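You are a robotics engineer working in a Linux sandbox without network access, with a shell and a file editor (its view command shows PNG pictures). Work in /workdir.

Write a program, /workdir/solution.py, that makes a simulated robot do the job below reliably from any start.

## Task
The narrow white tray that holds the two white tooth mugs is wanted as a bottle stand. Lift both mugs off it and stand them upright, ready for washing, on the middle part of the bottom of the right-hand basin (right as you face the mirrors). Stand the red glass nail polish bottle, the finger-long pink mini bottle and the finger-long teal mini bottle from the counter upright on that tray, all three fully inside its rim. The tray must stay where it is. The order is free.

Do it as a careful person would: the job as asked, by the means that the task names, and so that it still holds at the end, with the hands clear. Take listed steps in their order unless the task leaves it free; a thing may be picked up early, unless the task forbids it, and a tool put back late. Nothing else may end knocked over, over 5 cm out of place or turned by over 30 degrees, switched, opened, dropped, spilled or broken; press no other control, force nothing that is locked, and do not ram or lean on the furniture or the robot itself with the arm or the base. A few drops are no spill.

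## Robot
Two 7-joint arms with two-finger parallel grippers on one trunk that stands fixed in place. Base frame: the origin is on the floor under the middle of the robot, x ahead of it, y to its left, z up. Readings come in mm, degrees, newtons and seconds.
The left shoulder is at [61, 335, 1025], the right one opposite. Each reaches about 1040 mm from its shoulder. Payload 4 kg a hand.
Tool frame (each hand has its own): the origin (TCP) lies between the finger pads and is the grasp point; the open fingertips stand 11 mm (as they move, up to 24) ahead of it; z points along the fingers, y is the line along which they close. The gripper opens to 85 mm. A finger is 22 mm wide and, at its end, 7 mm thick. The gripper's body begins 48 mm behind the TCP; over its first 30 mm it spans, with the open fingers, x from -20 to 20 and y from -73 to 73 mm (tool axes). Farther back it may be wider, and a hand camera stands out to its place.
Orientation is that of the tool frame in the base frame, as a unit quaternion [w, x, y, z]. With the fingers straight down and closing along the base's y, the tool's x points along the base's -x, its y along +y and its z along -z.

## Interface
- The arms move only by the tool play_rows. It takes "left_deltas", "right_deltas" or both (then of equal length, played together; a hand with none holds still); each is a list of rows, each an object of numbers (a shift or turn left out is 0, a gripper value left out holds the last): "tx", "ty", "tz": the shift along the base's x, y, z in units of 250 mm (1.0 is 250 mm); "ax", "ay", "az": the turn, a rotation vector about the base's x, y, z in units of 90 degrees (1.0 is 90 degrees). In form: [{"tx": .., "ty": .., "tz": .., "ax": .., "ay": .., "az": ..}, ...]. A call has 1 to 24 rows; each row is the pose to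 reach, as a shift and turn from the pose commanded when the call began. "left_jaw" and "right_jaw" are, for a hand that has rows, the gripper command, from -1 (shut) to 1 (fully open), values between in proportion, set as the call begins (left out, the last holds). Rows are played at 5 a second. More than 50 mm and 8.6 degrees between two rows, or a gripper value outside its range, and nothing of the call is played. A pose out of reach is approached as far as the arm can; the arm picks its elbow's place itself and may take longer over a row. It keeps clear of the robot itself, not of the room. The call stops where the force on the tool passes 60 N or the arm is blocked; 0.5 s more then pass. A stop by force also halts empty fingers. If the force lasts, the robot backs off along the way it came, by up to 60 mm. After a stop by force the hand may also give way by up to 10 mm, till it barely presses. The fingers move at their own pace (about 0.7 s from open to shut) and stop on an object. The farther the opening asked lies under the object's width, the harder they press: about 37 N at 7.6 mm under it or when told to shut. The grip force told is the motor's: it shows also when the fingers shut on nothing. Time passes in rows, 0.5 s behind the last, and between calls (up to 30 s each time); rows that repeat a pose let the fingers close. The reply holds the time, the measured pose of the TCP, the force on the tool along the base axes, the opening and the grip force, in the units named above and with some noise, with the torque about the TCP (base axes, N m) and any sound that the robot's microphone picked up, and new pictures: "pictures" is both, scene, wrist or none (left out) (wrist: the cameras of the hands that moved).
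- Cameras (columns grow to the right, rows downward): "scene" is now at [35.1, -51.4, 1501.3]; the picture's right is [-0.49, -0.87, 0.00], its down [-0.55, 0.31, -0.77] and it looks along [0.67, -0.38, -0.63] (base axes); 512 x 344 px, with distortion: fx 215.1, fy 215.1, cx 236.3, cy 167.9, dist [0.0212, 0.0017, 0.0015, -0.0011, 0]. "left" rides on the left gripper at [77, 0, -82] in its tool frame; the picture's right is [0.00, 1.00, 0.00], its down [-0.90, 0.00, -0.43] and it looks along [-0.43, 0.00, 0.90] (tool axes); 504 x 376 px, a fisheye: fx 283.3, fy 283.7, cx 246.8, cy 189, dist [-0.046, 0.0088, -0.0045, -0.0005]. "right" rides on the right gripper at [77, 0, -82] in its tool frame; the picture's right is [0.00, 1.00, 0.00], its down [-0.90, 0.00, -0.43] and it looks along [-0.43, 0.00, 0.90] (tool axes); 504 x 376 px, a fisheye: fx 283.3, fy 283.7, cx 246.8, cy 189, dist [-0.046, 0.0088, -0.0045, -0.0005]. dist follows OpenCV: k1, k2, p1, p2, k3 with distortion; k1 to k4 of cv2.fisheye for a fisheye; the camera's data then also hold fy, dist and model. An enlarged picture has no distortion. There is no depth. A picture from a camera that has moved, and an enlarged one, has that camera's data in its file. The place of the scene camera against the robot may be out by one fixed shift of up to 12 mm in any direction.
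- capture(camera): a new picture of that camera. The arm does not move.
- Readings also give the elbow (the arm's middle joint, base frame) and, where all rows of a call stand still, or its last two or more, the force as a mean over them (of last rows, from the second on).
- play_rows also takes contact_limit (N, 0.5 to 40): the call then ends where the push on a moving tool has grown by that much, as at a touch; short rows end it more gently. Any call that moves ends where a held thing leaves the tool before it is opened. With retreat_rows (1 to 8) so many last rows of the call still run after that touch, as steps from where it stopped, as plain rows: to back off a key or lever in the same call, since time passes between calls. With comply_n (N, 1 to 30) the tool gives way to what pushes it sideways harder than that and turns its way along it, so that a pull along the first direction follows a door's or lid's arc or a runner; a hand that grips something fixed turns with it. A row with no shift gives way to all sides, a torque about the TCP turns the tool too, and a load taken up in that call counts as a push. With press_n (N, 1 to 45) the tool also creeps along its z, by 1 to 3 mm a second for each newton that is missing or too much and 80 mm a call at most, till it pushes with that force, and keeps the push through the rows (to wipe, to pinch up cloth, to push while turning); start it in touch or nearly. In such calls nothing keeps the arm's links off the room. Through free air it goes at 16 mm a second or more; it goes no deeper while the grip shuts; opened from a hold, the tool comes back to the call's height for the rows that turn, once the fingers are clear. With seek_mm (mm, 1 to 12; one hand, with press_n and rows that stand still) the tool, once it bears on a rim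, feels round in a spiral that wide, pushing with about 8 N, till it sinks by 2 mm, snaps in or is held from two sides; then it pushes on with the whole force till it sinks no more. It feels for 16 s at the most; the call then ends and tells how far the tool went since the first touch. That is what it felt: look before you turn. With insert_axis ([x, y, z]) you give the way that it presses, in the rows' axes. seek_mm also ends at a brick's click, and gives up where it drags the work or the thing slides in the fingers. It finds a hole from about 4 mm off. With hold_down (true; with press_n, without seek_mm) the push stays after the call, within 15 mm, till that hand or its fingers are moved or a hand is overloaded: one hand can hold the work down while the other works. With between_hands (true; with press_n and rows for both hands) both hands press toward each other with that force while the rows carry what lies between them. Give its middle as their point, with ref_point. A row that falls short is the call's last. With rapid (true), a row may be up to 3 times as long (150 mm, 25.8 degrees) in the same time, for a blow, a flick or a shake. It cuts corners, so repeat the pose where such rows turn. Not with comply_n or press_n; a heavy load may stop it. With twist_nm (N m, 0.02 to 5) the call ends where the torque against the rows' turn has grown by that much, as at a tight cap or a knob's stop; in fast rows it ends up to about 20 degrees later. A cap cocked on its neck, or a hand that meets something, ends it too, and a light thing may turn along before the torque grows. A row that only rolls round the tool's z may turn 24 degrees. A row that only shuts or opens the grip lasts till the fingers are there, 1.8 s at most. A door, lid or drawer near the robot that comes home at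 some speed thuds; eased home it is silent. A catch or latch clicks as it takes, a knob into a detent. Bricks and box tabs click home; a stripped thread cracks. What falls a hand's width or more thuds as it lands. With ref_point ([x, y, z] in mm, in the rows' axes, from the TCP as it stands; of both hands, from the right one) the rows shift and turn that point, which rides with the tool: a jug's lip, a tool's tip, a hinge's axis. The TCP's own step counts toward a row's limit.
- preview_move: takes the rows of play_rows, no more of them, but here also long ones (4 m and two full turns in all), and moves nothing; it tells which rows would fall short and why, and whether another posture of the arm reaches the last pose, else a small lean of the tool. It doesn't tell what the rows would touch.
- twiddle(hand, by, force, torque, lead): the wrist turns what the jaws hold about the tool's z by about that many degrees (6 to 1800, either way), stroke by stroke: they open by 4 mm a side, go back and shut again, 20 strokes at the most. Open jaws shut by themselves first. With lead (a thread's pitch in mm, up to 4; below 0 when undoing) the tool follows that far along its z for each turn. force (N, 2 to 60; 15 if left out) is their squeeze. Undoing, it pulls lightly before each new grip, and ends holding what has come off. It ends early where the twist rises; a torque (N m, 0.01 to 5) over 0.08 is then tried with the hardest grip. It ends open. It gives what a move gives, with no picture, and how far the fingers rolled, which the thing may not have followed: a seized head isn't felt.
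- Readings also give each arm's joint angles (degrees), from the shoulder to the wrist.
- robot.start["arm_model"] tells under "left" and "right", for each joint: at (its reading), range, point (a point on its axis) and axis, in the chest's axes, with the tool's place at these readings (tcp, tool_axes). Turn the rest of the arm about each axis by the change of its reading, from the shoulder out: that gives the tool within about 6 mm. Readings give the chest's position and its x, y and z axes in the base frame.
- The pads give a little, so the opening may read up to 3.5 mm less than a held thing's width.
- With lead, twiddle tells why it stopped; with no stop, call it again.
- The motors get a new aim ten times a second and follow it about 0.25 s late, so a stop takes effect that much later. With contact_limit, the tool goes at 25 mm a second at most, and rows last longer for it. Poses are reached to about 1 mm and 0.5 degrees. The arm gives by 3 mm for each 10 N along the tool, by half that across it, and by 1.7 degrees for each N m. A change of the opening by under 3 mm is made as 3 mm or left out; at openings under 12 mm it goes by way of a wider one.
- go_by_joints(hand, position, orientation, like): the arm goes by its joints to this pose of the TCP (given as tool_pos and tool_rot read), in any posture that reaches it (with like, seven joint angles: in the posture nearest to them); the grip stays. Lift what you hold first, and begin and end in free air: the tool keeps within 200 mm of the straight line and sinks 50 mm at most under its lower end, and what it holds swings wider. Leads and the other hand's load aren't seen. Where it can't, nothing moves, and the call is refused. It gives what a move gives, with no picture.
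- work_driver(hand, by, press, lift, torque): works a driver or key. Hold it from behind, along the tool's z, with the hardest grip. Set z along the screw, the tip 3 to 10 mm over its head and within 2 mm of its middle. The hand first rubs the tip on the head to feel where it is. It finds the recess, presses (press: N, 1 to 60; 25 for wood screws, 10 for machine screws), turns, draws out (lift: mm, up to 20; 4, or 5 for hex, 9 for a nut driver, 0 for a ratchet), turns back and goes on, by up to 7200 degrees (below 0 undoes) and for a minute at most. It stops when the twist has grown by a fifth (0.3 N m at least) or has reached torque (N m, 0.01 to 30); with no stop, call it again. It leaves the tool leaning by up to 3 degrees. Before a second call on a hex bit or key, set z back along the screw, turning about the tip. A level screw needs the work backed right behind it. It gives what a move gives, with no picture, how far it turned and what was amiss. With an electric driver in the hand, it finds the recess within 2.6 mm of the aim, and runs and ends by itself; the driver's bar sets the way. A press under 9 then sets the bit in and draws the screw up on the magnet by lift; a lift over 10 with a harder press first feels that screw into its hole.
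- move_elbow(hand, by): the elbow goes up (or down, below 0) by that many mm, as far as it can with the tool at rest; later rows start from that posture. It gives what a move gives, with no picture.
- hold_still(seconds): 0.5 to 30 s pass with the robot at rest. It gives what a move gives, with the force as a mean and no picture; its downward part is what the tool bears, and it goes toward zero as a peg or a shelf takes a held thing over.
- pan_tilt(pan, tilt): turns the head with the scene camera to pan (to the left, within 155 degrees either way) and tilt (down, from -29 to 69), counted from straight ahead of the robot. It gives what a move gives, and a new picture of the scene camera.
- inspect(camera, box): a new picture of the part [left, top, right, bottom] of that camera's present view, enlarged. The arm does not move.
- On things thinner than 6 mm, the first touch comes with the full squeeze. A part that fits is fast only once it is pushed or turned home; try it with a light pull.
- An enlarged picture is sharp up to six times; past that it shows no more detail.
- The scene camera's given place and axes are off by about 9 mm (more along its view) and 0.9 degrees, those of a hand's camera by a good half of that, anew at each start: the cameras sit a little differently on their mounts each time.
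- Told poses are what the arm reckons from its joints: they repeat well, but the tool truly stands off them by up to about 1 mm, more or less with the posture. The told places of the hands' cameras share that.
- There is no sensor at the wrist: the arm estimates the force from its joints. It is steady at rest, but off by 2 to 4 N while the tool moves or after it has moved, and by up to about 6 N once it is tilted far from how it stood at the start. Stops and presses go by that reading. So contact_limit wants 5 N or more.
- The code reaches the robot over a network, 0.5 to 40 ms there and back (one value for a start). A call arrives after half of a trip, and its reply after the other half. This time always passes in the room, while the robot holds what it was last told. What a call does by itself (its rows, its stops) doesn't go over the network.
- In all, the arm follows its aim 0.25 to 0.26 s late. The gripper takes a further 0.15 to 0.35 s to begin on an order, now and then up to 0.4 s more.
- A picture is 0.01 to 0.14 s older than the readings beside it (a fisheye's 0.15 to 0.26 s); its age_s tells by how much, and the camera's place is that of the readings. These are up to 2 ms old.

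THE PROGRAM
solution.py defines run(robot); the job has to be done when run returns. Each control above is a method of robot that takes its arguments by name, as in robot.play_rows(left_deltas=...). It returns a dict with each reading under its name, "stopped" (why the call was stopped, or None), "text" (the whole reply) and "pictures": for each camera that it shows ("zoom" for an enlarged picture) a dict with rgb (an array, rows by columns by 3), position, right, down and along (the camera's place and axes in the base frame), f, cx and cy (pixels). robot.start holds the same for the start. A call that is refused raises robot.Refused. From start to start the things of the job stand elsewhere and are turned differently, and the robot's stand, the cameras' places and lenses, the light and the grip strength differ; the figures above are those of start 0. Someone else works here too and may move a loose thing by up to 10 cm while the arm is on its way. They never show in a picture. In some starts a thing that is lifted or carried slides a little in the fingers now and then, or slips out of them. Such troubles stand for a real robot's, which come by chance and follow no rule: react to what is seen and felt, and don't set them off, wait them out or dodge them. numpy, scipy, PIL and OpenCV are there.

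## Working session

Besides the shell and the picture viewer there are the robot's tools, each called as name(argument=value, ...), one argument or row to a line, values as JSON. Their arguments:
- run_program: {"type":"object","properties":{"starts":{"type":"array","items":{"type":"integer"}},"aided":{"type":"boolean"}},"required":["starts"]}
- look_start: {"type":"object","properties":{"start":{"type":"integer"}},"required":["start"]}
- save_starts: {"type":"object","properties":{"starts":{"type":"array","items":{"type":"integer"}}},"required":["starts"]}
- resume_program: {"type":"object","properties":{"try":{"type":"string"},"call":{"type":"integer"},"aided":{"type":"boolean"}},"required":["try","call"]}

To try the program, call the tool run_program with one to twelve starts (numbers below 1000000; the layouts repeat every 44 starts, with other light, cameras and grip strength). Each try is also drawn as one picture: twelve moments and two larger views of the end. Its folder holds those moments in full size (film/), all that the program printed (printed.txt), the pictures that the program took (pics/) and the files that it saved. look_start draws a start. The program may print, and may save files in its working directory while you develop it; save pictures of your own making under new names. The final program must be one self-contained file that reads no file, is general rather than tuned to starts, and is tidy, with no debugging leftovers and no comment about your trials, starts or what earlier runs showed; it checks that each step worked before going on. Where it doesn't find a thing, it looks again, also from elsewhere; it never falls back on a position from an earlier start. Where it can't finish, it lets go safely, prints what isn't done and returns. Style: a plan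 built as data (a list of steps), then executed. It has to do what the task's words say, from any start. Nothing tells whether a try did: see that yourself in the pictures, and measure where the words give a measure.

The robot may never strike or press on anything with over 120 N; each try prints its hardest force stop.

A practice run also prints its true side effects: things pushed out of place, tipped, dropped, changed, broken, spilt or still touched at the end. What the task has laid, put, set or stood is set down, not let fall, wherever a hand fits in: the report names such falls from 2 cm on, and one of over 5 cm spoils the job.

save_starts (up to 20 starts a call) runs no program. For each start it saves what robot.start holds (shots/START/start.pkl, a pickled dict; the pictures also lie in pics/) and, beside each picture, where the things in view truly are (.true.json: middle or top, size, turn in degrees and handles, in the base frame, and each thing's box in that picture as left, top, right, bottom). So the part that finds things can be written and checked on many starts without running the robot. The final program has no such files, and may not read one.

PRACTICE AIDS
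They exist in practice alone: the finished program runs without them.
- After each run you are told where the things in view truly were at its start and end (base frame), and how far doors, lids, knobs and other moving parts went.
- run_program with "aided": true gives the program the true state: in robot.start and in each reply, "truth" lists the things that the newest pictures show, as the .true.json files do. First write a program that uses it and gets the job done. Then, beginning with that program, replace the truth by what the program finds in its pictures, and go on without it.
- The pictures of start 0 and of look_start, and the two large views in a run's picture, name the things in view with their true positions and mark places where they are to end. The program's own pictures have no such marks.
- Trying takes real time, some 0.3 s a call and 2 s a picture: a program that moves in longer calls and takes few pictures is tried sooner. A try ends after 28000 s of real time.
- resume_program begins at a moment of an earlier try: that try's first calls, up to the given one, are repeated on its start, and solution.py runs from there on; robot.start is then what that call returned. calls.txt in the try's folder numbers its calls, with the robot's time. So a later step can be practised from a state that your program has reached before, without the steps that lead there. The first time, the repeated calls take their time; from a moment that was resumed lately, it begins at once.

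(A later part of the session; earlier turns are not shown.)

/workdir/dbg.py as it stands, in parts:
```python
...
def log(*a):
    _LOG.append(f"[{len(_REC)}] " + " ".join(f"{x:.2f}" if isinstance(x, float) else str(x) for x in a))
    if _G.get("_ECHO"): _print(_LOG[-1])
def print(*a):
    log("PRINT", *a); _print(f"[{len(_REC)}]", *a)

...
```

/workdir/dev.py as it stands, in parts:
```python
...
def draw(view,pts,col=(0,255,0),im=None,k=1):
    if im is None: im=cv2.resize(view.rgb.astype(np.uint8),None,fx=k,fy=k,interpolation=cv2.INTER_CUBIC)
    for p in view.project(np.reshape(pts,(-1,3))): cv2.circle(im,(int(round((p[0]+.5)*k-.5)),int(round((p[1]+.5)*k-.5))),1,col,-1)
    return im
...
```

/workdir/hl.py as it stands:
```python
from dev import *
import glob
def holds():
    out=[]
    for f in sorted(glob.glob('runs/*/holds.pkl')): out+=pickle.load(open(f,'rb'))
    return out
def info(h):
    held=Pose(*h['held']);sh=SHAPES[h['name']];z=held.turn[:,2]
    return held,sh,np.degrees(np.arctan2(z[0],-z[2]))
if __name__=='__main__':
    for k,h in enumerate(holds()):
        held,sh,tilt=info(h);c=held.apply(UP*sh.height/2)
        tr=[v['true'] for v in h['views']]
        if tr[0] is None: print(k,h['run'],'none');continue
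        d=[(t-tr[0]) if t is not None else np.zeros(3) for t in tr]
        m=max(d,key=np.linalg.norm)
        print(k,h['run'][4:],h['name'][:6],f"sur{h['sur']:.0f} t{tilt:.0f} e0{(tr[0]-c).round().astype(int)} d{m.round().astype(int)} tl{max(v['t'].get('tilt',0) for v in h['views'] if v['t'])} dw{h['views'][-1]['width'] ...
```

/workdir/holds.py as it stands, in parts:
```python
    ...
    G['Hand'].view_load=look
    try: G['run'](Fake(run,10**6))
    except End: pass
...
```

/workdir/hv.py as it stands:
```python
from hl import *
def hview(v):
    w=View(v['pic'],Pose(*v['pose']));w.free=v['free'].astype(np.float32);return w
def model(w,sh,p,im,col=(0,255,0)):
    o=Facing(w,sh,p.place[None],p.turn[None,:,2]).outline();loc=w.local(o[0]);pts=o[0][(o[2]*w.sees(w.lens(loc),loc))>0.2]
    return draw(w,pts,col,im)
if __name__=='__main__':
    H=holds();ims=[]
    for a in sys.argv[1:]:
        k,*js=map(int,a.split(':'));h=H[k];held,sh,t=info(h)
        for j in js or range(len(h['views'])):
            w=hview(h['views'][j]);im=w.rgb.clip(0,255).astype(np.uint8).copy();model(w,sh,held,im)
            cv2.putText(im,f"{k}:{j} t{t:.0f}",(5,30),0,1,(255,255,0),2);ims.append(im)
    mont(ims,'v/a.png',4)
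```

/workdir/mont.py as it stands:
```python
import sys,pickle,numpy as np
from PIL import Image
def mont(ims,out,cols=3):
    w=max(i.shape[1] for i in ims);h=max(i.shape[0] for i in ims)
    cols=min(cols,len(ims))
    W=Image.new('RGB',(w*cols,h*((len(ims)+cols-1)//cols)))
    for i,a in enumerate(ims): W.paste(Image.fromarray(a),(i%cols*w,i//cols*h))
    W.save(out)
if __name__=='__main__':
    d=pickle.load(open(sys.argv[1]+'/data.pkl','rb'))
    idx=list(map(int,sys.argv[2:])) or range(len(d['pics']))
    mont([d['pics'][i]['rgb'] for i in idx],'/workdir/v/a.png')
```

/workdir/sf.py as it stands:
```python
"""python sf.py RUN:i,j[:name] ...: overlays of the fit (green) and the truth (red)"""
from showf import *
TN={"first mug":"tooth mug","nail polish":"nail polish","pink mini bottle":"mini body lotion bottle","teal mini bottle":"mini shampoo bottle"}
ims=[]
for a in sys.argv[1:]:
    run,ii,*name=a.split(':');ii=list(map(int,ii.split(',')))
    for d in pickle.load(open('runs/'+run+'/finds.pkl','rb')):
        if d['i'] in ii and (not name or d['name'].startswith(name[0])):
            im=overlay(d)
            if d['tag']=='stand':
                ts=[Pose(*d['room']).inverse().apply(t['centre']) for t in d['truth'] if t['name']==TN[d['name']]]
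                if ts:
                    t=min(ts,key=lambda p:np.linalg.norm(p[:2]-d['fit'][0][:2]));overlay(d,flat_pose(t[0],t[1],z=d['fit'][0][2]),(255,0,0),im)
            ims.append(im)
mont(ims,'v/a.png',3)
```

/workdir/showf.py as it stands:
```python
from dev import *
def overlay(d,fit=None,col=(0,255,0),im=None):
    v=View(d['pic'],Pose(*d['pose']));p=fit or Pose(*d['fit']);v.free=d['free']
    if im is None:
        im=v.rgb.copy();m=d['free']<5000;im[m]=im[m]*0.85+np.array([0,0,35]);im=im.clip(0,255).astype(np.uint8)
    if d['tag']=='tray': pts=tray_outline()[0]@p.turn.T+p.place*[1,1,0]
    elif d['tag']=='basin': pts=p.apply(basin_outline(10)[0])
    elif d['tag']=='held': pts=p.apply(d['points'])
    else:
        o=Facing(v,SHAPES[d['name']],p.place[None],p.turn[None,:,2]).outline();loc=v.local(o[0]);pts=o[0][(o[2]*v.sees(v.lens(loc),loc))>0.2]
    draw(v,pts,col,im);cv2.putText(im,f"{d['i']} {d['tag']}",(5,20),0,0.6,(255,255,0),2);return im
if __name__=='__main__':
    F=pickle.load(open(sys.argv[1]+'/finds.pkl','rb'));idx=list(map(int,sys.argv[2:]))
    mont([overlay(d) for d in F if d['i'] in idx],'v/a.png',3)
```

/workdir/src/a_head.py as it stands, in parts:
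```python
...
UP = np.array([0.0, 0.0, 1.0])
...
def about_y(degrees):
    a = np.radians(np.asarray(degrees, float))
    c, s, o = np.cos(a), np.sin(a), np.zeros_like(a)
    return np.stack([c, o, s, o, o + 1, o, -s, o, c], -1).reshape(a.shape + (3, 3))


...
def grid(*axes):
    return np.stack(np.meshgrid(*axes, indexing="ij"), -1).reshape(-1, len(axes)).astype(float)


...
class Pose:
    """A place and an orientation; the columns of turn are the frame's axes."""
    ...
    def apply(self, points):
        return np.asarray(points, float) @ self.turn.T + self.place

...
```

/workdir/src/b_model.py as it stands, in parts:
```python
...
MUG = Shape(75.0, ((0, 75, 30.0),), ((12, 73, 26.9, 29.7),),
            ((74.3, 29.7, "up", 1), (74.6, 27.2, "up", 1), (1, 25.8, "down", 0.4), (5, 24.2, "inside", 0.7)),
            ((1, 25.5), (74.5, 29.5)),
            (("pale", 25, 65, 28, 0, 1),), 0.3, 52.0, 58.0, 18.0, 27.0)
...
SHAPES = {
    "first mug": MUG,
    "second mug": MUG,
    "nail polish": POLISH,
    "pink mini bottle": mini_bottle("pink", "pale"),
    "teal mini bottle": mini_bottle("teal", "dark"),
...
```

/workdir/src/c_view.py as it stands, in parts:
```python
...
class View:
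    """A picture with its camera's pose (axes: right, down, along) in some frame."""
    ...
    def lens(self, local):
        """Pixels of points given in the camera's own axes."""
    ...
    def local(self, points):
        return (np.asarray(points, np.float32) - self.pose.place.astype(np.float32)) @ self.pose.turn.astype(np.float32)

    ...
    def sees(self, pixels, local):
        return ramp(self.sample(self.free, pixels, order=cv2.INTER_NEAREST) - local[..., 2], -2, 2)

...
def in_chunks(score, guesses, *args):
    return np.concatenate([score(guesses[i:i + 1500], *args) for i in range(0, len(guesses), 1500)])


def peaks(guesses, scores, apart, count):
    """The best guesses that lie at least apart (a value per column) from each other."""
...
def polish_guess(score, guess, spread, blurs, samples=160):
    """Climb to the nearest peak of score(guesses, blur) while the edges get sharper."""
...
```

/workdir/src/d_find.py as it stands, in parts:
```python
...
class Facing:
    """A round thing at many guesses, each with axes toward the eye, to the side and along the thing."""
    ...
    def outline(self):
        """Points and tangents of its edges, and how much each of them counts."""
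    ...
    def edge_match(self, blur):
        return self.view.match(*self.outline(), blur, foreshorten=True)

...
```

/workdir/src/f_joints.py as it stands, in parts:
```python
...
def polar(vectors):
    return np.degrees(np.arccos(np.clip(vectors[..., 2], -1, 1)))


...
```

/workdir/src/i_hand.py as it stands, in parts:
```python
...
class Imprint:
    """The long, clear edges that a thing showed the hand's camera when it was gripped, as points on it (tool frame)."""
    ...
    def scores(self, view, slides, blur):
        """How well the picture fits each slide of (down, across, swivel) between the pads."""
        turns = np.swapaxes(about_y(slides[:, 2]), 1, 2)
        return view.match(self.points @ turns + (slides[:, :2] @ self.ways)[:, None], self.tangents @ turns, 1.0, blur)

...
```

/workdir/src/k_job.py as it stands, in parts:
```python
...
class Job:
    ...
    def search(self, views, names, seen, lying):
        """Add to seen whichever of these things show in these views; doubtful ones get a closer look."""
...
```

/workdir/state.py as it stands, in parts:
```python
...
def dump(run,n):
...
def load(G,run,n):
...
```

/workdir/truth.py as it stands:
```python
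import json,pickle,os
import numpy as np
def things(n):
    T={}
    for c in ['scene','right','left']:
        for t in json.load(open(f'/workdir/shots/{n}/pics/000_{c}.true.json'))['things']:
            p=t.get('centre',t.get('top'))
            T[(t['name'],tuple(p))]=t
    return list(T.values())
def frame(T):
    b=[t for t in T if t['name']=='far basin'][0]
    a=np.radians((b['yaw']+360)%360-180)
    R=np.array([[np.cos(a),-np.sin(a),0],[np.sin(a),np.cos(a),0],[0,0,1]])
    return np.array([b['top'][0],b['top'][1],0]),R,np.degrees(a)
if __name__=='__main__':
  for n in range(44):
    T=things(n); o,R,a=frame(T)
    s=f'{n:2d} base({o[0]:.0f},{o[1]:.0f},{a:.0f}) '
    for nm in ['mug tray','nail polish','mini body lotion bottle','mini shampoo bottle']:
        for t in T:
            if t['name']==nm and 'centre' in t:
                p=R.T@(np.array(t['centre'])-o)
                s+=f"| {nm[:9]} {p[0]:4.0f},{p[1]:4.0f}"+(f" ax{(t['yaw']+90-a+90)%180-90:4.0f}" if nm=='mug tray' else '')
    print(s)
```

```bash
cd /workdir && export OMP_NUM_THREADS=1 OPENBLAS_NUM_THREADS=1 && ls *.py | tr '\n' ' '; sed -i 's/Fake(run,10\*\*6)/Fake(run,int(os.environ.get("LAST",10**6)))/' holds.py; (LAST=160 python holds.py runs/027_start50; python sf.py 027_start50:35,39,43,47,52,55,62,78,95:held) & (python state.py 027_start50 163); wait
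```

```text
ba.py basins.py bf.py bt.py bv.py bz.py cam.py dbg.py dev.py e1.py e2.py e3.py e4.py ed.py fallen.py far.py far2.py fing.py he.py heldtest.py hl.py holds.py ht.py hv.py kin0.py kin_check.py lay.py lay2.py lay3.py lg.py lib0.py meas.py mont.py raw.py regress.py regress2.py regress3.py regshow.py replay.py rn2.py rnone.py sf.py showf.py solution.py st.py state.py summ.py swings.py t1.py t2.py t3.py t37.py t4.py t5.py t6.py t7.py t8.py t9.py tab.py tb.py toppled.py truth.py tw.py 
```

View /workdir/v/a.png

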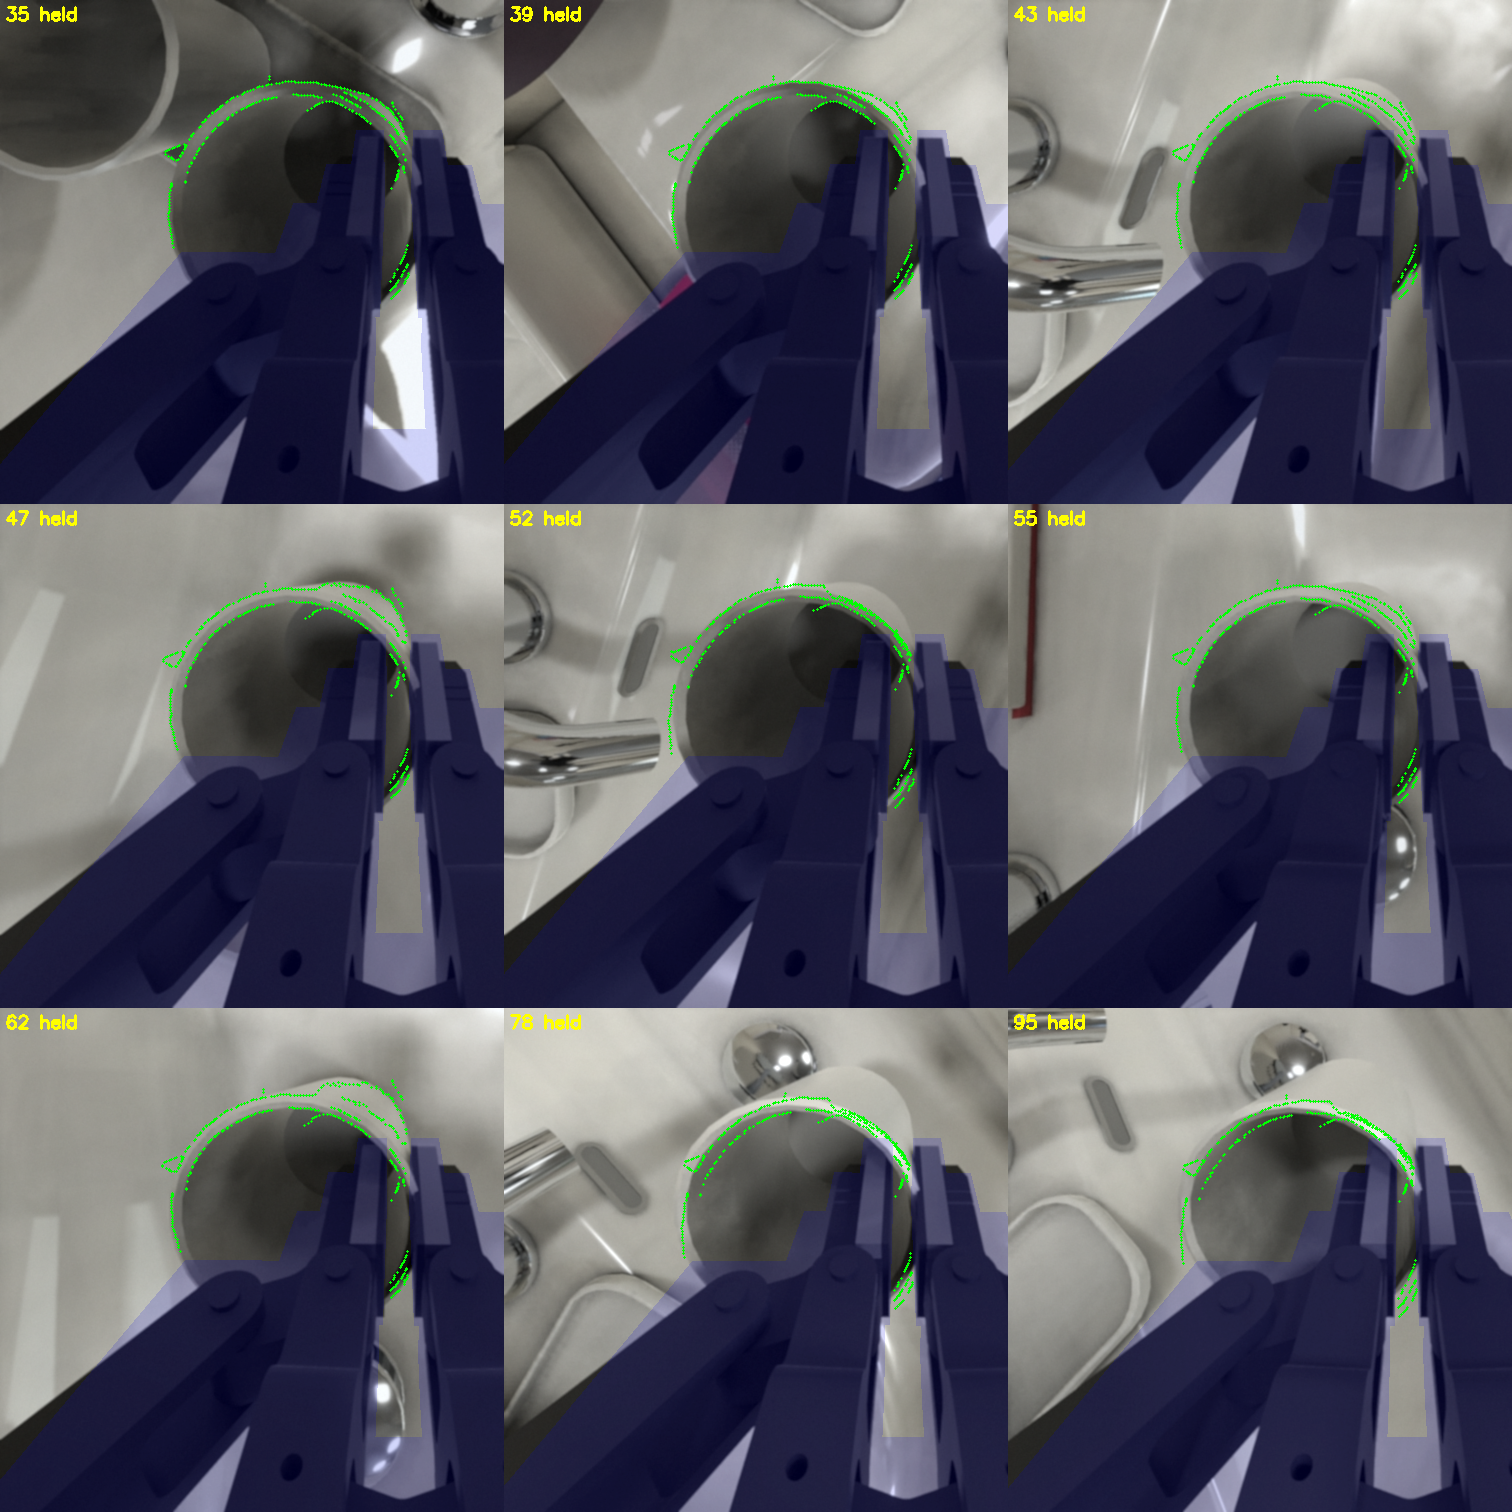

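```bash
cd /workdir && export OMP_NUM_THREADS=1 OPENBLAS_NUM_THREADS=1 && cat ht.py; echo ------; cat heldtest.py | head -40; ls runs/*/holds.pkl | wc -l; grep -c "" runs/027_*/log.txt; grep -h "held .* shift" runs/02[0157]*/log.txt | grep -v "shift \[0. 0. 0.\] swivel 0.0" | wc -l; for r in runs/02[0157]*/log.txt runs/019*/log.txt; do n=$(grep "held .* shift" $r | grep -v "shift \[0. 0. 0.\] swivel 0.0" | wc -l); [ $n -gt 0 ] && echo $r $n $(ls $(dirname $r)/holds.pkl 2>/dev/null); done
```

```text
from hv import *
def strong(view,sigma=2.0):
    smooth = cv2.GaussianBlur(np.sqrt(view.rgb + 4), (0, 0), sigma)
    gx, gy = (cv2.Sobel(smooth, cv2.CV_32F, *order, scale=1 / 8) for order in ((1, 0), (0, 1)))
    return np.sqrt((gx*gx+gy*gy).mean(2))
if __name__=='__main__':
    H=holds();ims=[]
    for a in sys.argv[1:]:
        k,j=map(int,a.split(':'));h=H[k];held,sh,t=info(h);w=hview(h['views'][j])
        e=np.linalg.norm(w.thin_edges,axis=2);s=strong(w,1.0)
        im=(w.rgb*0.6).clip(0,255).astype(np.uint8)
        im[(e>0.6)]=(255,0,0);im[(e>0.6)&(s>0.1)]=(255,255,0);im[(e>0.6)&(s>0.2)]=(0,255,0)
        cv2.putText(im,f"{k}:{j} t{t:.0f}",(5,30),0,1,(255,255,0),2);ims.append(im)
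    mont(ims,'v/a.png',4)
------
from dev import *
def held_views(run):
    st,rec=pickle.load(open(run+'/rec.pkl','rb'));last=dict(st);err={}
    for h in('left','right'):
        p=st['pictures'][h];err[h]=camera_error(View(p,tpose(st,h).inverse()@View.told_pose(p)),85.2)[0]
    log=[l for l in open(run+'/log.txt') if ' held ' in l or ' TAKE ' in l];first=None
    for l in log:
        if ' TAKE ' in l: first=None;continue
        i=int(l[1:l.index(']')]);name=next(n for n in SHAPES if n in l)
        if first is None:
            w=l[l.index('was [')+5:];pl=np.array(w[:w.index(']')].split(),float);lean=np.radians(float(w[w.index('lean')+4:].split()[0]))
            first=(pl,lean)
        n,k,r=rec[i-1];h=k['camera'];s=[x[2] for x in rec[:i] if not isinstance(x[2],str) and h+'_tool_pos' in x[2]][-1]
        p=list(r['pictures'].values())[0];v=View(p,tpose(s,h).inverse()@View.told_pose(p)@err[h])
        for b in finger_blocks(s[h+'_gripper_width']): v.hide(b)
        g=min(grips_for(SHAPES[name],flat_pose(0,0)),key=lambda g:np.linalg.norm(g.held.place-first[0]))
        yield i,name,v,g
def ov(v,shape,p,txt):
    im=v.rgb.copy();m=v.free<5000;im[m]=im[m]*0.8+np.array([0,0,40]);im=im.clip(0,255).astype(np.uint8)
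    o=Facing(v,shape,p.place[None],p.turn[None,:,2]).outline();loc=v.local(o[0]);ok=(o[2]*v.sees(v.lens(loc),loc))>0.2
    draw(v,o[0][ok],im=im);cv2.putText(im,txt,(5,20),0,0.6,(255,255,0),2);return im
if __name__=='__main__':
    ims=[];show=list(map(int,sys.argv[2:]))
    for i,name,v,g in held_views(sys.argv[1]):
        t=time.time();f=find_held(v,SHAPES[name],g.held);ax=g.held.turn[:,2];d=f.pose.place-g.held.place
        print(i,name[:5],f'tilt{180-polar(ax):.0f}{"o" if ax[0]>0 else "u"} along {d@ax:.1f} across {d@np.cross([0,1,0],ax):.1f} y {d[1]:.1f} rot',np.degrees(np.cross(ax,f.pose.turn[:,2])).round(1),f'e{f.edges:.2f} c{f.colours:.2f} {time.time()-t:.1f}s')
        if i in show: ims.append(ov(v,SHAPES[name],f.pose,str(i)))
    if ims: mont(ims,'v/a.png',3)
31
runs/027_start32/log.txt:122
runs/027_start39/log.txt:120
runs/027_start50/log.txt:398
runs/027_start55/log.txt:143
runs/027_start57/log.txt:164
runs/027_start61/log.txt:117
runs/027_start62/log.txt:130
runs/027_start66/log.txt:122
runs/027_start77/log.txt:152
runs/027_start81/log.txt:111
93
runs/020_start24/log.txt 4 runs/020_start24/holds.pkl
runs/020_start25/log.txt 3
runs/020_start26/log.txt 6 runs/020_start26/holds.pkl
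runs/020_start27/log.txt 1
runs/021_start24/log.txt 8
runs/021_start29/log.txt 6
runs/021_start31/log.txt 3
runs/021_start32/log.txt 9 runs/021_start32/holds.pkl
runs/021_start33/log.txt 9
runs/021_start34/log.txt 6
runs/021_start35/log.txt 3
runs/025_start32/log.txt 6 runs/025_start32/holds.pkl
runs/025_start36/log.txt 4 runs/025_start36/holds.pkl
runs/025_start37/log.txt 3 runs/025_start37/holds.pkl
runs/025_start42/log.txt 1 runs/025_start42/holds.pkl
runs/027_start32/log.txt 3
runs/027_start50/log.txt 14 runs/027_start50/holds.pkl
runs/027_start57/log.txt 4
runs/019_start16/log.txt 3
runs/019_start17/log.txt 8
runs/019_start18/log.txt 8
runs/019_start21/log.txt 12
```

```bash
cd /workdir && export OMP_NUM_THREADS=1 OPENBLAS_NUM_THREADS=1 && cat hv.py | head -30; python - <<'EOF'
import glob,re,numpy as np,os
V=lambda s:np.array(s.split(),float)
for f in sorted(glob.glob('runs/0[12]*/log.txt')):
    if f[5:8]<'019': continue
    holds=[]
    for l in open(f):
        if ' TAKE ' in l: take=re.search(r'TAKE (.*?) c\d',l)[1]
        m=re.search(r'imprint (\d+) TRUE shift \[(.*?)\] tilt (\w+)',l)
        if m: holds.append([take,V(m[2]),[]])
        m=re.search(r'\[(\d+)\] held .* shift \[(.*?)\] swivel (\S+) q0 (\S+) .*TRUE shift \[(.*?)\] tilt (\w+) \(est (\S+)\)',l)
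        if m and holds: holds[-1][2].append((int(m[1]),V(m[2]),float(m[3]),V(m[5])-holds[-1][1],m[6],float(m[7])))
    for take,_,rows in holds:
        if any(np.linalg.norm(r[3][[0,2]])>3.5 or abs(r[2])>3 or np.linalg.norm(r[1])>3 for r in rows):
            print(f[5:-8],take.replace(' mini bottle',''),'P' if os.path.exists(f[:-7]+'holds.pkl') else '')
            print('     ',' | '.join(f"est {r[1][0]:.0f},{r[1][2]:.0f},{r[2]:.0f}° true {r[3][0]:.0f},{r[3][2]:.0f} t{r[4]}/{r[5]:.0f}" for r in rows[:5]))
EOF
```

```text
from hl import *
def hview(v):
    w=View(v['pic'],Pose(*v['pose']));w.free=v['free'].astype(np.float32);return w
def model(w,sh,p,im,col=(0,255,0)):
    o=Facing(w,sh,p.place[None],p.turn[None,:,2]).outline();loc=w.local(o[0]);pts=o[0][(o[2]*w.sees(w.lens(loc),loc))>0.2]
    return draw(w,pts,col,im)
if __name__=='__main__':
    H=holds();ims=[]
    for a in sys.argv[1:]:
        k,*js=map(int,a.split(':'));h=H[k];held,sh,t=info(h)
        for j in js or range(len(h['views'])):
            w=hview(h['views'][j]);im=w.rgb.clip(0,255).astype(np.uint8).copy();model(w,sh,held,im)
            cv2.putText(im,f"{k}:{j} t{t:.0f}",(5,30),0,1,(255,255,0),2);ims.append(im)
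    mont(ims,'v/a.png',4)
019_start16 teal right sur0 t15o h90 
      est -6,20,1° true -0,0 t0/2 | est -6,17,-0° true -0,-0 t2/2 | est -5,15,-1° true -0,0 t0/1
019_start17 first mug right sur4 t36u h27 
      est 0,0,0° true -1,-0 t1/0 | est -2,1,-5° true -2,2 t4/5 | est -2,2,-5° true -1,2 t2/1
019_start17 pink right sur0 t46u h-180 
      est 0,0,0° true -0,-0 t0/0 | est 3,3,-2° true 3,4 t0/2 | est 3,3,-2° true 3,3 t1/0
019_start18 first mug left sur0 t15u h-30 
      est 0,0,0° true 0,-0 t0/0 | est -2,-3,-0° true -1,-2 t1/0 | est -1,-3,-0° true -1,-3 t0/0
019_start18 second mug left sur4 t27o h-35 
      est 0,0,0° true -1,-0 t1/0 | est 0,0,0° true 0,-1 t1/0 | est -3,4,1° true 2,1 t4/1
019_start18 nail polish left sur0 t30u h-50 
      est 0,0,0° true -1,0 t1/0 | est 4,8,0° true 5,8 t0/0 | est 4,8,0° true 5,9 t0/0 | est 4,7,-0° true 5,9 t1/0
019_start21 second mug left sur4 t36u h-47 
      est -1,1,-2° true -0,2 t2/2 | est -3,2,-7° true -2,3 t4/5 | est -3,1,-8° true -3,3 t1/1
019_start21 pink left sur0 t54o h-50 
      est -2,0,0° true -2,-0 t0/0 | est -2,0,0° true -2,1 t1/0 | est -4,2,0° true -4,2 t0/0
019_start21 teal right sur0 t15o h80 
      est 0,0,0° true -1,-1 t0/0 | est -4,11,-5° true 0,-0 t0/5 | est -5,12,-5° true -1,0 t5/0 | est -4,13,-3° true -1,-1 t5/2
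020_start24 teal right sur0 t38u h90 P
      est 3,-2,1° true 3,-2 t1/1 | est 3,-2,1° true 2,-2 t0/0 | est 3,-2,1° true 2,-2 t0/0
020_start26 nail polish right sur0 t54u h80 P
      est 0,0,0° true -0,0 t1/0 | est 5,5,-2° true 5,6 t0/2 | est 5,5,-2° true 5,6 t2/0 | est 9,7,-2° true 8,8 t2/0
020_start26 pink right sur0 t46o h50 P
      est -6,6,0° true -6,6 t0/0 | est -6,6,0° true -5,8 t0/0 | est -6,6,1° true -4,7 t0/0
021_start24 nail polish right sur2 t44u h49 
      est 0,0,0° true -0,-0 t88/90 | est 0,0,-3° true 1,0 t0/3 | est 0,0,-3° true 1,1 t3/0
021_start24 nail polish left sur9 t44o h-70 
      est 1,-0,-3° true 0,1 t3/3 | est 2,-0,-2° true 0,0 t1/1 | est 1,-0,-2° true 0,1 t1/0
021_start31 second mug right sur4 t36u h27 
      est 0,0,0° true -0,0 t1/0 | est 0,0,0° true 0,0 t1/0 | est -5,2,-10° true -5,6 t9/10 | est 0,0,0° true -4,6 t1/10 | est -5,2,-10° true -5,6 t1/0
021_start31 teal right sur9 t44u h40 
      est 0,0,0° true 0,0 t0/0 | est 0,0,0° true 0,1 t0/0 | est 3,2,0° true 3,3 t0/0
021_start32 second mug left sur4 t36o h37 P
      est 0,0,0° true 1,0 t0/0 | est 0,0,0° true 1,0 t2/2 | est 0,0,0° true 1,-0 t2/2 | est 0,0,0° true 1,-1 t1/0 | est 0,0,0° true 1,-1 t1/0
021_start32 pink left sur9 t44u h10 P
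      est 0,0,0° true 0,-1 t1/0 | est 4,4,0° true 4,3 t0/0 | est 6,6,0° true 5,6 t0/0
021_start33 first mug left sur4 t27u h15 
      est 0,0,0° true 0,1 t1/0 | est 0,0,0° true -1,0 t0/0 | est -2,1,-4° true -2,1 t3/4
021_start33 pink left sur0 t54o h-100 
      est -10,8,4° true -10,7 t3/4 | est -10,8,4° true -9,8 t0/0 | est 0,0,0° true -10,7 t0/4
021_start33 teal left sur0 t46o h-50 
      est -1,1,0° true -1,2 t0/0 | est -6,6,1° true -6,7 t0/0 | est -6,6,1° true -5,6 t0/0
021_start34 pink right sur0 t46o h70 
      est 0,0,0° true 0,-0 t0/0 | est -4,4,1° true -4,4 t0/1 | est -5,6,2° true -6,6 t0/1
022_start10 pink right sur0 t62u h-30 
      est 0,0,0° true -0,0 t0/0 | est 0,0,0° true 0,-0 t0/0 | est 3,1,-0° true 3,1 t0/0
022_start10 nail polish right sur0 t54o h50 
      est 0,0,0° true 0,-1 t1/0 | est 0,0,0° true -0,0 t1/0 | est -3,2,0° true -3,2 t0/0
022_start10 teal right sur0 t46o h90 
      est -1,1,1° true -2,2 t0/1 | est -3,4,1° true -5,5 t0/0 | est -2,4,4° true -5,5 t1/2
024_start10 first mug left sur4 t36u h17 
      est 0,0,0° true 0,-0 t1/0 | est -5,1,-10° true -4,3 t10/10 | est -5,1,-10° true -5,3 t2/0 | est -5,2,-9° true -4,3 t1/1
024_start10 second mug right sur2 t51o h8 
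      est 0,0,0° true 1,-1 t89/90 | est -2,4,0° true -0,1 t2/0 | est -1,1,-3° true 1,1 t2/3
024_start10 pink right sur0 t15o h-20 
      est 0,0,0° true -2,2 t0/0 | est -3,6,0° true -2,4 t0/0 | est -1,4,0° true -2,4 t1/0
025_start32 second mug left sur2 t46u h40 P
      est -1,1,-4° true -1,3 t1/4 | est -1,3,2° true -1,2 t7/6 | est -3,-2,6° true -3,-4 t4/3
025_start32 pink left sur9 t44u h10 P
      est 0,0,0° true -0,0 t1/0 | est 4,4,0° true 4,4 t0/0 | est 4,4,0° true 4,4 t0/0
025_start37 second mug right sur4 t36u h-7 P
      est -1,2,-3° true -1,1 t4/3 | est -1,2,-3° true -1,2 t1/0 | est -1,2,-3° true 0,2 t2/1
027_start32 first mug left sur4 t27o h-45 
      est 0,0,0° true 0,-0 t1/0 | est 0,0,0° true 1,1 t2/0 | est 2,1,3° true 1,0 t2/3
027_start32 pink left sur9 t44u h10 
      est 0,0,0° true -0,1 t1/0 | est 5,4,0° true 4,5 t1/0 | est 6,6,0° true 5,6 t0/0
027_start50 first mug left sur4 t27o h-35 P
      est 0,0,0° true -0,0 t1/0 | est 0,0,0° true 2,2 t5/0 | est 3,2,7° true 1,2 t5/6 | est -4,-4,-9° true 2,1 t2/15 | est 0,0,0° true 1,2 t13/8
027_start50 second mug left sur0 t38o h-10 P
      est 1,1,-1° true 1,2 t1/1 | est -2,2,-0° true 1,1 t1/1 | est 3,1,-0° true 2,1 t2/0
027_start57 pink right sur0 t46o h-130 
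      est 0,0,0° true 0,0 t0/0 | est -2,2,0° true -2,2 t0/0 | est -2,2,0° true -2,3 t0/0
027_start57 nail polish right sur0 t38u h0 
      est 0,0,0° true -1,0 t1/0 | est 2,3,0° true 2,3 t1/0 | est 2,3,0° true 3,3 t0/0
```

```bash
cd /workdir && export OMP_NUM_THREADS=1 OPENBLAS_NUM_THREADS=1 && cat hl.py; (timeout 560 python holds.py runs/021_start31 runs/021_start33 runs/027_start32 runs/021_start34 runs/027_start57 runs/021_start24 > /tmp/h1.txt 2>&1 &  timeout 560 python holds.py runs/019_start17 runs/019_start18 runs/019_start21 runs/019_start16 runs/027_start77 runs/027_start62 > /tmp/h2.txt 2>&1; wait); tail -3 /tmp/h1.txt /tmp/h2.txt; ls runs/*/holds.pkl | wc -l
```

```text
from dev import *
import glob
def holds():
    out=[]
    for f in sorted(glob.glob('runs/*/holds.pkl')): out+=pickle.load(open(f,'rb'))
    return out
def info(h):
    held=Pose(*h['held']);sh=SHAPES[h['name']];z=held.turn[:,2]
    return held,sh,np.degrees(np.arctan2(z[0],-z[2]))
if __name__=='__main__':
    for k,h in enumerate(holds()):
        held,sh,tilt=info(h);c=held.apply(UP*sh.height/2)
        tr=[v['true'] for v in h['views']]
        if tr[0] is None: print(k,h['run'],'none');continue
        d=[(t-tr[0]) if t is not None else np.zeros(3) for t in tr]
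        m=max(d,key=np.linalg.norm)
        print(k,h['run'][4:],h['name'][:6],f"sur{h['sur']:.0f} t{tilt:.0f} e0{(tr[0]-c).round().astype(int)} d{m.round().astype(int)} tl{max(v['t'].get('tilt',0) for v in h['views'] if v['t'])} dw{h['views'][-1]['width']-h['views'][0]['width']:.1f}")
43tail: option used in invalid context -- 3
```

```bash
cd /workdir && export OMP_NUM_THREADS=1 OPENBLAS_NUM_THREADS=1 && cat > htest.py <<'EOF'
"""python htest.py PART: track the recorded holds with several variants"""
from dev import *
def hview(v):
    w=View(v['pic'],Pose(*v['pose']),0.1);w.free=v['free'].astype(np.float32);return w
def follow(s,view,last,sh,cont,wm,hyst):
    if len(s.points)<30: return last
    soft=copy.copy(view);soft.faintest=0.02;soft.spread_edges={};soft.__dict__.pop('thin_edges',None)
    ref=last if cont else np.zeros(3)
    def score(sl,blur):
        r=s.scores(view,sl,blur)-0.02*np.sqrt(1+np.square((sl-ref)/[4,1,2.5]).sum(1))
        if wm and sh is MUG:
            T=about_y(sl[:,2]);r=r+wm*Facing(soft,sh,T@s.held.place+sl[:,:2]@s.ways,T@s.held.turn[:,2]).edge_match(blur+1.5)
        return r
    g=grid(np.arange(-3,28,1.5),np.arange(-6,6.1,1.5),np.arange(-18,19,2))
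    fits=[polish_guess(score,st,[1,1,1.5],(4.0,2.5,2.0),80) for st in peaks(g,in_chunks(score,g,4.0),[4,4,6],4)]
    sl,q=max(fits,key=lambda f:f[1])
    if s.scores(view,sl[None],2.0)[0]<0.22: return last
    return ref if q<score(ref[None],2.0)[0]+hyst else sl
VAR=dict(A=(0,0,.05),B=(1,0,.04),C=(1,1,.04),D=(1,2,.05))
out=[]
for f in sorted(glob.glob('runs/*/holds.pkl'))[int(sys.argv[1])::2]:
    if f[5:8]<'019': continue
    for h in pickle.load(open(f,'rb')):
        V=h['views'];held=Pose(*h['held']);sh=SHAPES[h['name']];half=UP*sh.height/2
        if V[0]['true'] is None or len(V)<2: continue
        s=Imprint(hview(V[0]),sh,held,-V[0]['tool'][1][2]);last={k:np.zeros(3) for k in VAR}
        for v in V[1:]:
            w=hview(v);row=dict(run=h['run'],i=v['i'],name=h['name'],sur=h['sur'],tilt=np.degrees(np.arctan2(held.turn[0,2],-held.turn[2,2])),dw=v['width']-V[0]['width'])
            for k,a in VAR.items():
                if a[1] and sh is not MUG: row[k]=row.get('B');continue
                sl=last[k]=follow(s,w,last[k],sh,*a);p=Pose(sl[:2]@s.ways,about_y(sl[2]))@held
                if v['true'] is not None:
                    e=(p.apply(half)-held.apply(half))-(v['true']-V[0]['true'])
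                    row[k]=(np.hypot(e[0],e[2]),polar(v['tool'][1]@p.turn[:,2])-v['t'].get('tilt',0),sl[2]);row['true']=np.linalg.norm(v['true']-V[0]['true'])
            if row.get('A'): out.append(row)
pickle.dump(out,open(f'/tmp/ht{sys.argv[1]}.pkl','wb'))
EOF
cat > htshow.py <<'EOF'
import pickle,numpy as np
np.set_printoptions(precision=1,suppress=True,linewidth=170)
R=sum((pickle.load(open(f'/tmp/ht{i}.pkl','rb')) for i in (0,1)),[]);K=[k for k in 'ABCDEF' if k in R[0]]
for mug in (1,0):
    S=[r for r in R if ('mug' in r['name'])==mug];print('mug' if mug else 'bottle',len(S))
    for k in K:
        A=np.abs([r[k] for r in S]);print('  ',k,'shift rms/max',np.sqrt((A[:,0]**2).mean()).round(2),A[:,0].max().round(1),'tilt rms/max',np.sqrt((A[:,1]**2).mean()).round(2),A[:,1].max().round(1))
for r in R:
    if any(r[k][0]>4.5 or abs(r[k][1])>5 for k in K) or (r['sur']==4 and abs(r['dw'])>0.7): print(r['run'],r['i'],r['name'][:6],f"sur{r['sur']:.0f} t{r['tilt']:.0f} dw{r['dw']:.1f} true{r['true']:.0f}",*[np.array(r[k]) for k in K])
EOF
(time timeout 570 python htest.py 0) > /tmp/h1.txt 2>&1 & (time timeout 570 python htest.py 1) > /tmp/h2.txt 2>&1; wait; cat /tmp/h1.txt /tmp/h2.txt | grep -v -e user -e sys; python htshow.py
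```

```text
real	2m41.495s

real	2m31.349s
mug 191
   A shift rms/max 3.36 17.5 tilt rms/max 3.88 24.7
   B shift rms/max 1.75 8.1 tilt rms/max 1.36 5.1
   C shift rms/max 1.26 3.0 tilt rms/max 0.9 4.2
   D shift rms/max 1.69 6.2 tilt rms/max 1.56 9.8
bottle 273
   A shift rms/max 2.47 20.6 tilt rms/max 0.82 4.9
   B shift rms/max 2.62 21.2 tilt rms/max 0.86 4.9
   C shift rms/max 2.62 21.2 tilt rms/max 0.86 4.9
   D shift rms/max 2.62 21.2 tilt rms/max 0.86 4.9
019_start16 218 teal m sur0 t15 dw0.0 true1 [20.6  1.5  1.3] [20.6  1.5  1.3] [20.6  1.5  1.3] [20.6  1.5  1.3]
019_start16 222 teal m sur0 t15 dw0.0 true1 [18.3 -0.2 -0.5] [21.2 -1.9  1.3] [21.2 -1.9  1.3] [21.2 -1.9  1.3]
019_start16 227 teal m sur0 t15 dw0.0 true0 [15.8  1.1 -1.4] [20.9  1.6  1.3] [20.9  1.6  1.3] [20.9  1.6  1.3]
019_start18 72 second sur4 t27 dw-0.2 true2 [ 5.9 -3.2  0.7] [ 5.9 -3.2  0.7] [ 0.9 -0.5  3.5] [ 1.1 -0.4  3.5]
021_start32 71 second sur4 t36 dw0.0 true1 [0.6 0.3 0. ] [0.6 0.3 0. ] [0.5 1.4 1.4] [5.4 0.7 0.7]
021_start32 94 second sur4 t36 dw-5.9 true6 [ 8.1 -5.1 -5.3] [ 8.1 -5.1 -5.3] [ 2.9 -0.3 11.2] [ 2.9 -0.2 11.3]
021_start32 96 second sur4 t36 dw-5.9 true6 [ 8.3 -4.4 -6. ] [ 8.1 -5.1 -5.3] [ 2.9 -0.3 11.2] [ 2.9 -0.2 11.3]
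021_start32 98 second sur4 t36 dw-5.9 true6 [ 8.2 -4.7 -5.7] [ 8.1 -5.1 -5.3] [ 2.9 -0.3 11.2] [ 2.9 -0.2 11.3]
021_start32 100 second sur4 t36 dw-5.9 true6 [ 7.9 -5.5 -5. ] [ 8.1 -5.1 -5.3] [ 2.9 -0.3 11.2] [ 2.9 -0.2 11.3]
021_start32 102 second sur4 t36 dw-5.9 true6 [ 8.  -5.3 -5.1] [ 8.1 -5.1 -5.3] [ 2.9 -0.3 11.2] [ 2.9 -0.2 11.3]
027_start32 73 second sur2 t-46 dw-0.7 true2 [ 1.8 -0.8  0. ] [ 1.8 -0.8  0. ] [1.2 0.1 1.2] [5.9 1.3 2.3]
027_start32 78 second sur2 t-46 dw-0.7 true2 [ 1.9 -1.4  0. ] [ 1.5 -1.1  0.4] [ 1.2 -0.9 -1.4] [5.7 0.8 2.3]
027_start57 68 first  sur2 t-46 dw-0.3 true1 [ 0.5 -0.9  0. ] [ 0.5 -0.9  0. ] [ 0.5 -0.9  0. ] [3.1 8.5 9.5]
027_start57 72 first  sur2 t-46 dw-0.7 true1 [ 0.7 -0.7  0. ] [ 0.7 -0.7  0. ] [ 2.3  0.4 -1.5] [ 0.1  9.8 10.7]
027_start57 77 first  sur2 t-46 dw-0.7 true1 [ 0.7 -1.5  0. ] [ 0.7 -1.5  0. ] [ 2.6  4.2 -5.9] [ 0.4  8.4 10.7]
019_start17 68 first  sur4 t-36 dw-1.2 true2 [ 1.   1.1 -5.1] [ 1.   1.1 -5.1] [ 0.9  0.7 -4.7] [ 0.8  0.4 -4.4]
019_start17 73 first  sur4 t-36 dw-1.2 true3 [ 0.9 -1.3 -4.6] [ 1.4 -1.7 -5.1] [ 1.3 -1.4 -4.7] [ 1.2 -1.1 -4.4]
019_start21 69 second sur4 t-36 dw-1.9 true4 [ 1.   1.  -7.3] [ 1.   1.  -7.3] [ 0.9  0.6 -6.8] [ 0.6 -0.1 -6.2]
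019_start21 74 second sur4 t-36 dw-1.9 true5 [ 2.  -0.3 -7.8] [ 1.9 -0.3 -7.8] [ 1.7 -1.  -7.1] [ 1.7 -0.6 -6.8]
019_start21 200 teal m sur0 t15 dw0.0 true1 [11.8  4.9 -5. ] [11.8  4.9 -5. ] [11.8  4.9 -5. ] [11.8  4.9 -5. ]
019_start21 203 teal m sur0 t15 dw0.0 true1 [12.3 -4.8 -4.7] [11.1 -4.7 -5. ] [11.1 -4.7 -5. ] [11.1 -4.7 -5. ]
019_start21 208 teal m sur0 t15 dw0.0 true1 [13.6 -2.7 -2.7] [11.7 -4.9 -5. ] [11.7 -4.9 -5. ] [11.7 -4.9 -5. ]
021_start31 77 second sur4 t-36 dw-2.7 true8 [  4.2   0.5 -10.1] [  4.2   0.5 -10.1] [  3.    1.1 -10.6] [  2.8   0.7 -10.2]
021_start31 82 second sur4 t-36 dw-2.7 true8 [  5.1  -0.1 -10.7] [  3.9  -0.6 -10.1] [  2.7  -0.2 -10.6] [  2.6  -0.5 -10.2]
021_start31 87 second sur4 t-36 dw-2.7 true8 [ 3.2 -0.6 -9.7] [  3.7  -0.9 -10.1] [  2.5  -0.5 -10.6] [  2.3  -0.9 -10.2]
021_start33 41 first  sur4 t-27 dw-0.8 true2 [ 0.4  0.8 -3.7] [ 0.4  0.8 -3.7] [ 0.6  0.7 -3.5] [ 0.6  0.5 -3.3]
025_start32 80 second sur2 t-46 dw-1.5 true5 [ 2.1 -0.7  5.5] [ 3.2 -0.3  5.9] [ 1.1 -1.1  5.1] [ 6.2  3.8 10. ]
025_start37 66 second sur4 t-36 dw-1.0 true2 [ 0.4 -1.  -3. ] [ 0.4 -1.  -3. ] [ 0.4 -0.8 -3.2] [ 0.5 -0.8 -3.1]
025_start37 70 second sur4 t-36 dw-1.0 true3 [ 0.8 -0.7 -2.9] [ 0.9 -0.7 -3. ] [ 1.2 -0.8 -3.2] [ 1.2 -0.8 -3.1]
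025_start37 75 second sur4 t-36 dw-1.0 true3 [ 1.6 -1.3 -3.3] [ 1.6 -1.6 -3. ] [ 1.9 -1.4 -3.2] [ 2.  -1.4 -3.1]
027_start50 43 first  sur4 t27 dw-1.1 true3 [ 2.6 -4.9  0. ] [ 2.6 -4.9  0. ] [1.5 1.7 6.6] [1.6 1.4 6.3]
027_start50 47 first  sur4 t27 dw-1.1 true2 [2.  1.4 6.8] [2.  1.4 6.8] [1.8 1.2 6.6] [1.8 0.9 6.3]
027_start50 52 first  sur4 t27 dw-1.1 true2 [ 7.6 13.3 -8.8] [ 1.6 -1.8  6.8] [ 1.6 -1.9  6.6] [ 2.1 -1.7  6.3]
027_start50 55 first  sur4 t27 dw-1.1 true2 [ 2.4 -4.5  0. ] [1.9 2.3 6.8] [1.7 2.1 6.6] [1.9 1.8 6.3]
027_start50 58 first  sur4 t27 dw-1.1 true3 [ 3.  -4.7  0. ] [1.2 2.  6.8] [0.9 1.8 6.6] [1.4 1.5 6.3]
027_start50 62 first  sur4 t27 dw-1.4 true4 [ 2.6  3.7 11.1] [ 2.7  3.8 11.2] [ 2.2  3.2 10.6] [2.  2.1 9.6]
027_start50 66 first  sur4 t27 dw-1.4 true5 [ 4.6 -7.6  0. ] [ 2.4  3.5 11.2] [ 1.9  2.9 10.6] [1.7 1.9 9.6]
027_start50 69 first  sur4 t27 dw-1.4 true5 [ 4.5 -7.8  0. ] [ 2.6  3.4 11.2] [1.2 0.3 8.1] [1.5 0.2 8. ]
027_start50 73 first  sur4 t27 dw-2.3 true6 [ 1.8 -4.1  8.2] [ 1.6 -1.2 11.2] [ 2.3  0.2 12.6] [ 2.2  0.2 12.6]
027_start50 78 first  sur4 t27 dw-2.3 true6 [ 14.3  14.7 -10.2] [ 1.1 -1.3 11.2] [ 1.9  0.1 12.6] [ 1.9  0.1 12.6]
027_start50 81 first  sur4 t27 dw-2.3 true7 [ 14.7 -21.7  -9.9] [ 1.2 -0.6 11.2] [ 1.3  0.8 12.6] [ 1.3  0.8 12.6]
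027_start50 85 first  sur4 t27 dw-2.3 true7 [ 2.2 -4.1  8.2] [ 1.  -1.1 11.2] [ 1.6  0.3 12.6] [ 1.6  0.3 12.6]
027_start50 90 first  sur4 t27 dw-2.3 true7 [ 15.3  14.1 -10.2] [ 1.1 -0.7 11.2] [ 0.9  0.7 12.6] [ 0.9  0.7 12.6]
027_start50 92 first  sur4 t27 dw-2.3 true7 [ 15.2  14.  -10.1] [ 1.2 -0.7 11.2] [ 0.8  0.7 12.6] [ 0.9  0.7 12.6]
027_start50 95 first  sur4 t27 dw-2.8 true9 [ 16.7 -24.7  -9.7] [ 1.8 -3.9 11.2] [ 0.8 -0.3 14.8] [ 0.9 -0.3 14.8]
027_start50 99 first  sur4 t27 dw-2.8 true9 [ 17.5 -23.2 -10.4] [ 2.1 -3.2 11.2] [ 1.2  0.4 14.8] [ 1.   0.4 14.8]
```

```bash
cd /workdir && export OMP_NUM_THREADS=1 OPENBLAS_NUM_THREADS=1 && cat > hview2.py <<'EOF'
from dev import *
def hview(v):
    w=View(v['pic'],Pose(*v['pose']),0.1);w.free=v['free'].astype(np.float32);return w
ims=[]
for a in sys.argv[1:]:
    run,i=a.split(':')
    for h in pickle.load(open(f'runs/{run}/holds.pkl','rb')):
        if int(i) in [v['i'] for v in h['views']]:
            V=h['views'];held=Pose(*h['held']);sh=SHAPES[h['name']];s=Imprint(hview(V[0]),sh,held,-V[0]['tool'][1][2])
            for v in V[:3]:
                w=hview(v);im=w.rgb.clip(0,255).astype(np.uint8).copy();draw(w,s.points,(0,255,0),im)
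                o=Facing(w,sh,held.place[None],held.turn[None,:,2]).outline();loc=w.local(o[0]);draw(w,o[0][(o[2]*w.sees(w.lens(loc),loc))>0.2],(255,0,0),im)
                cv2.putText(im,f"{v['i']} n{len(s.points)} q{s.scores(w,np.zeros((1,3)),2.0)[0]:.2f}",(5,30),0,1,(255,255,0),2);ims.append(im)
mont(ims,'v/a.png',3)
EOF
python hview2.py 019_start16:218 019_start21:200
```

```text
(no output)
```

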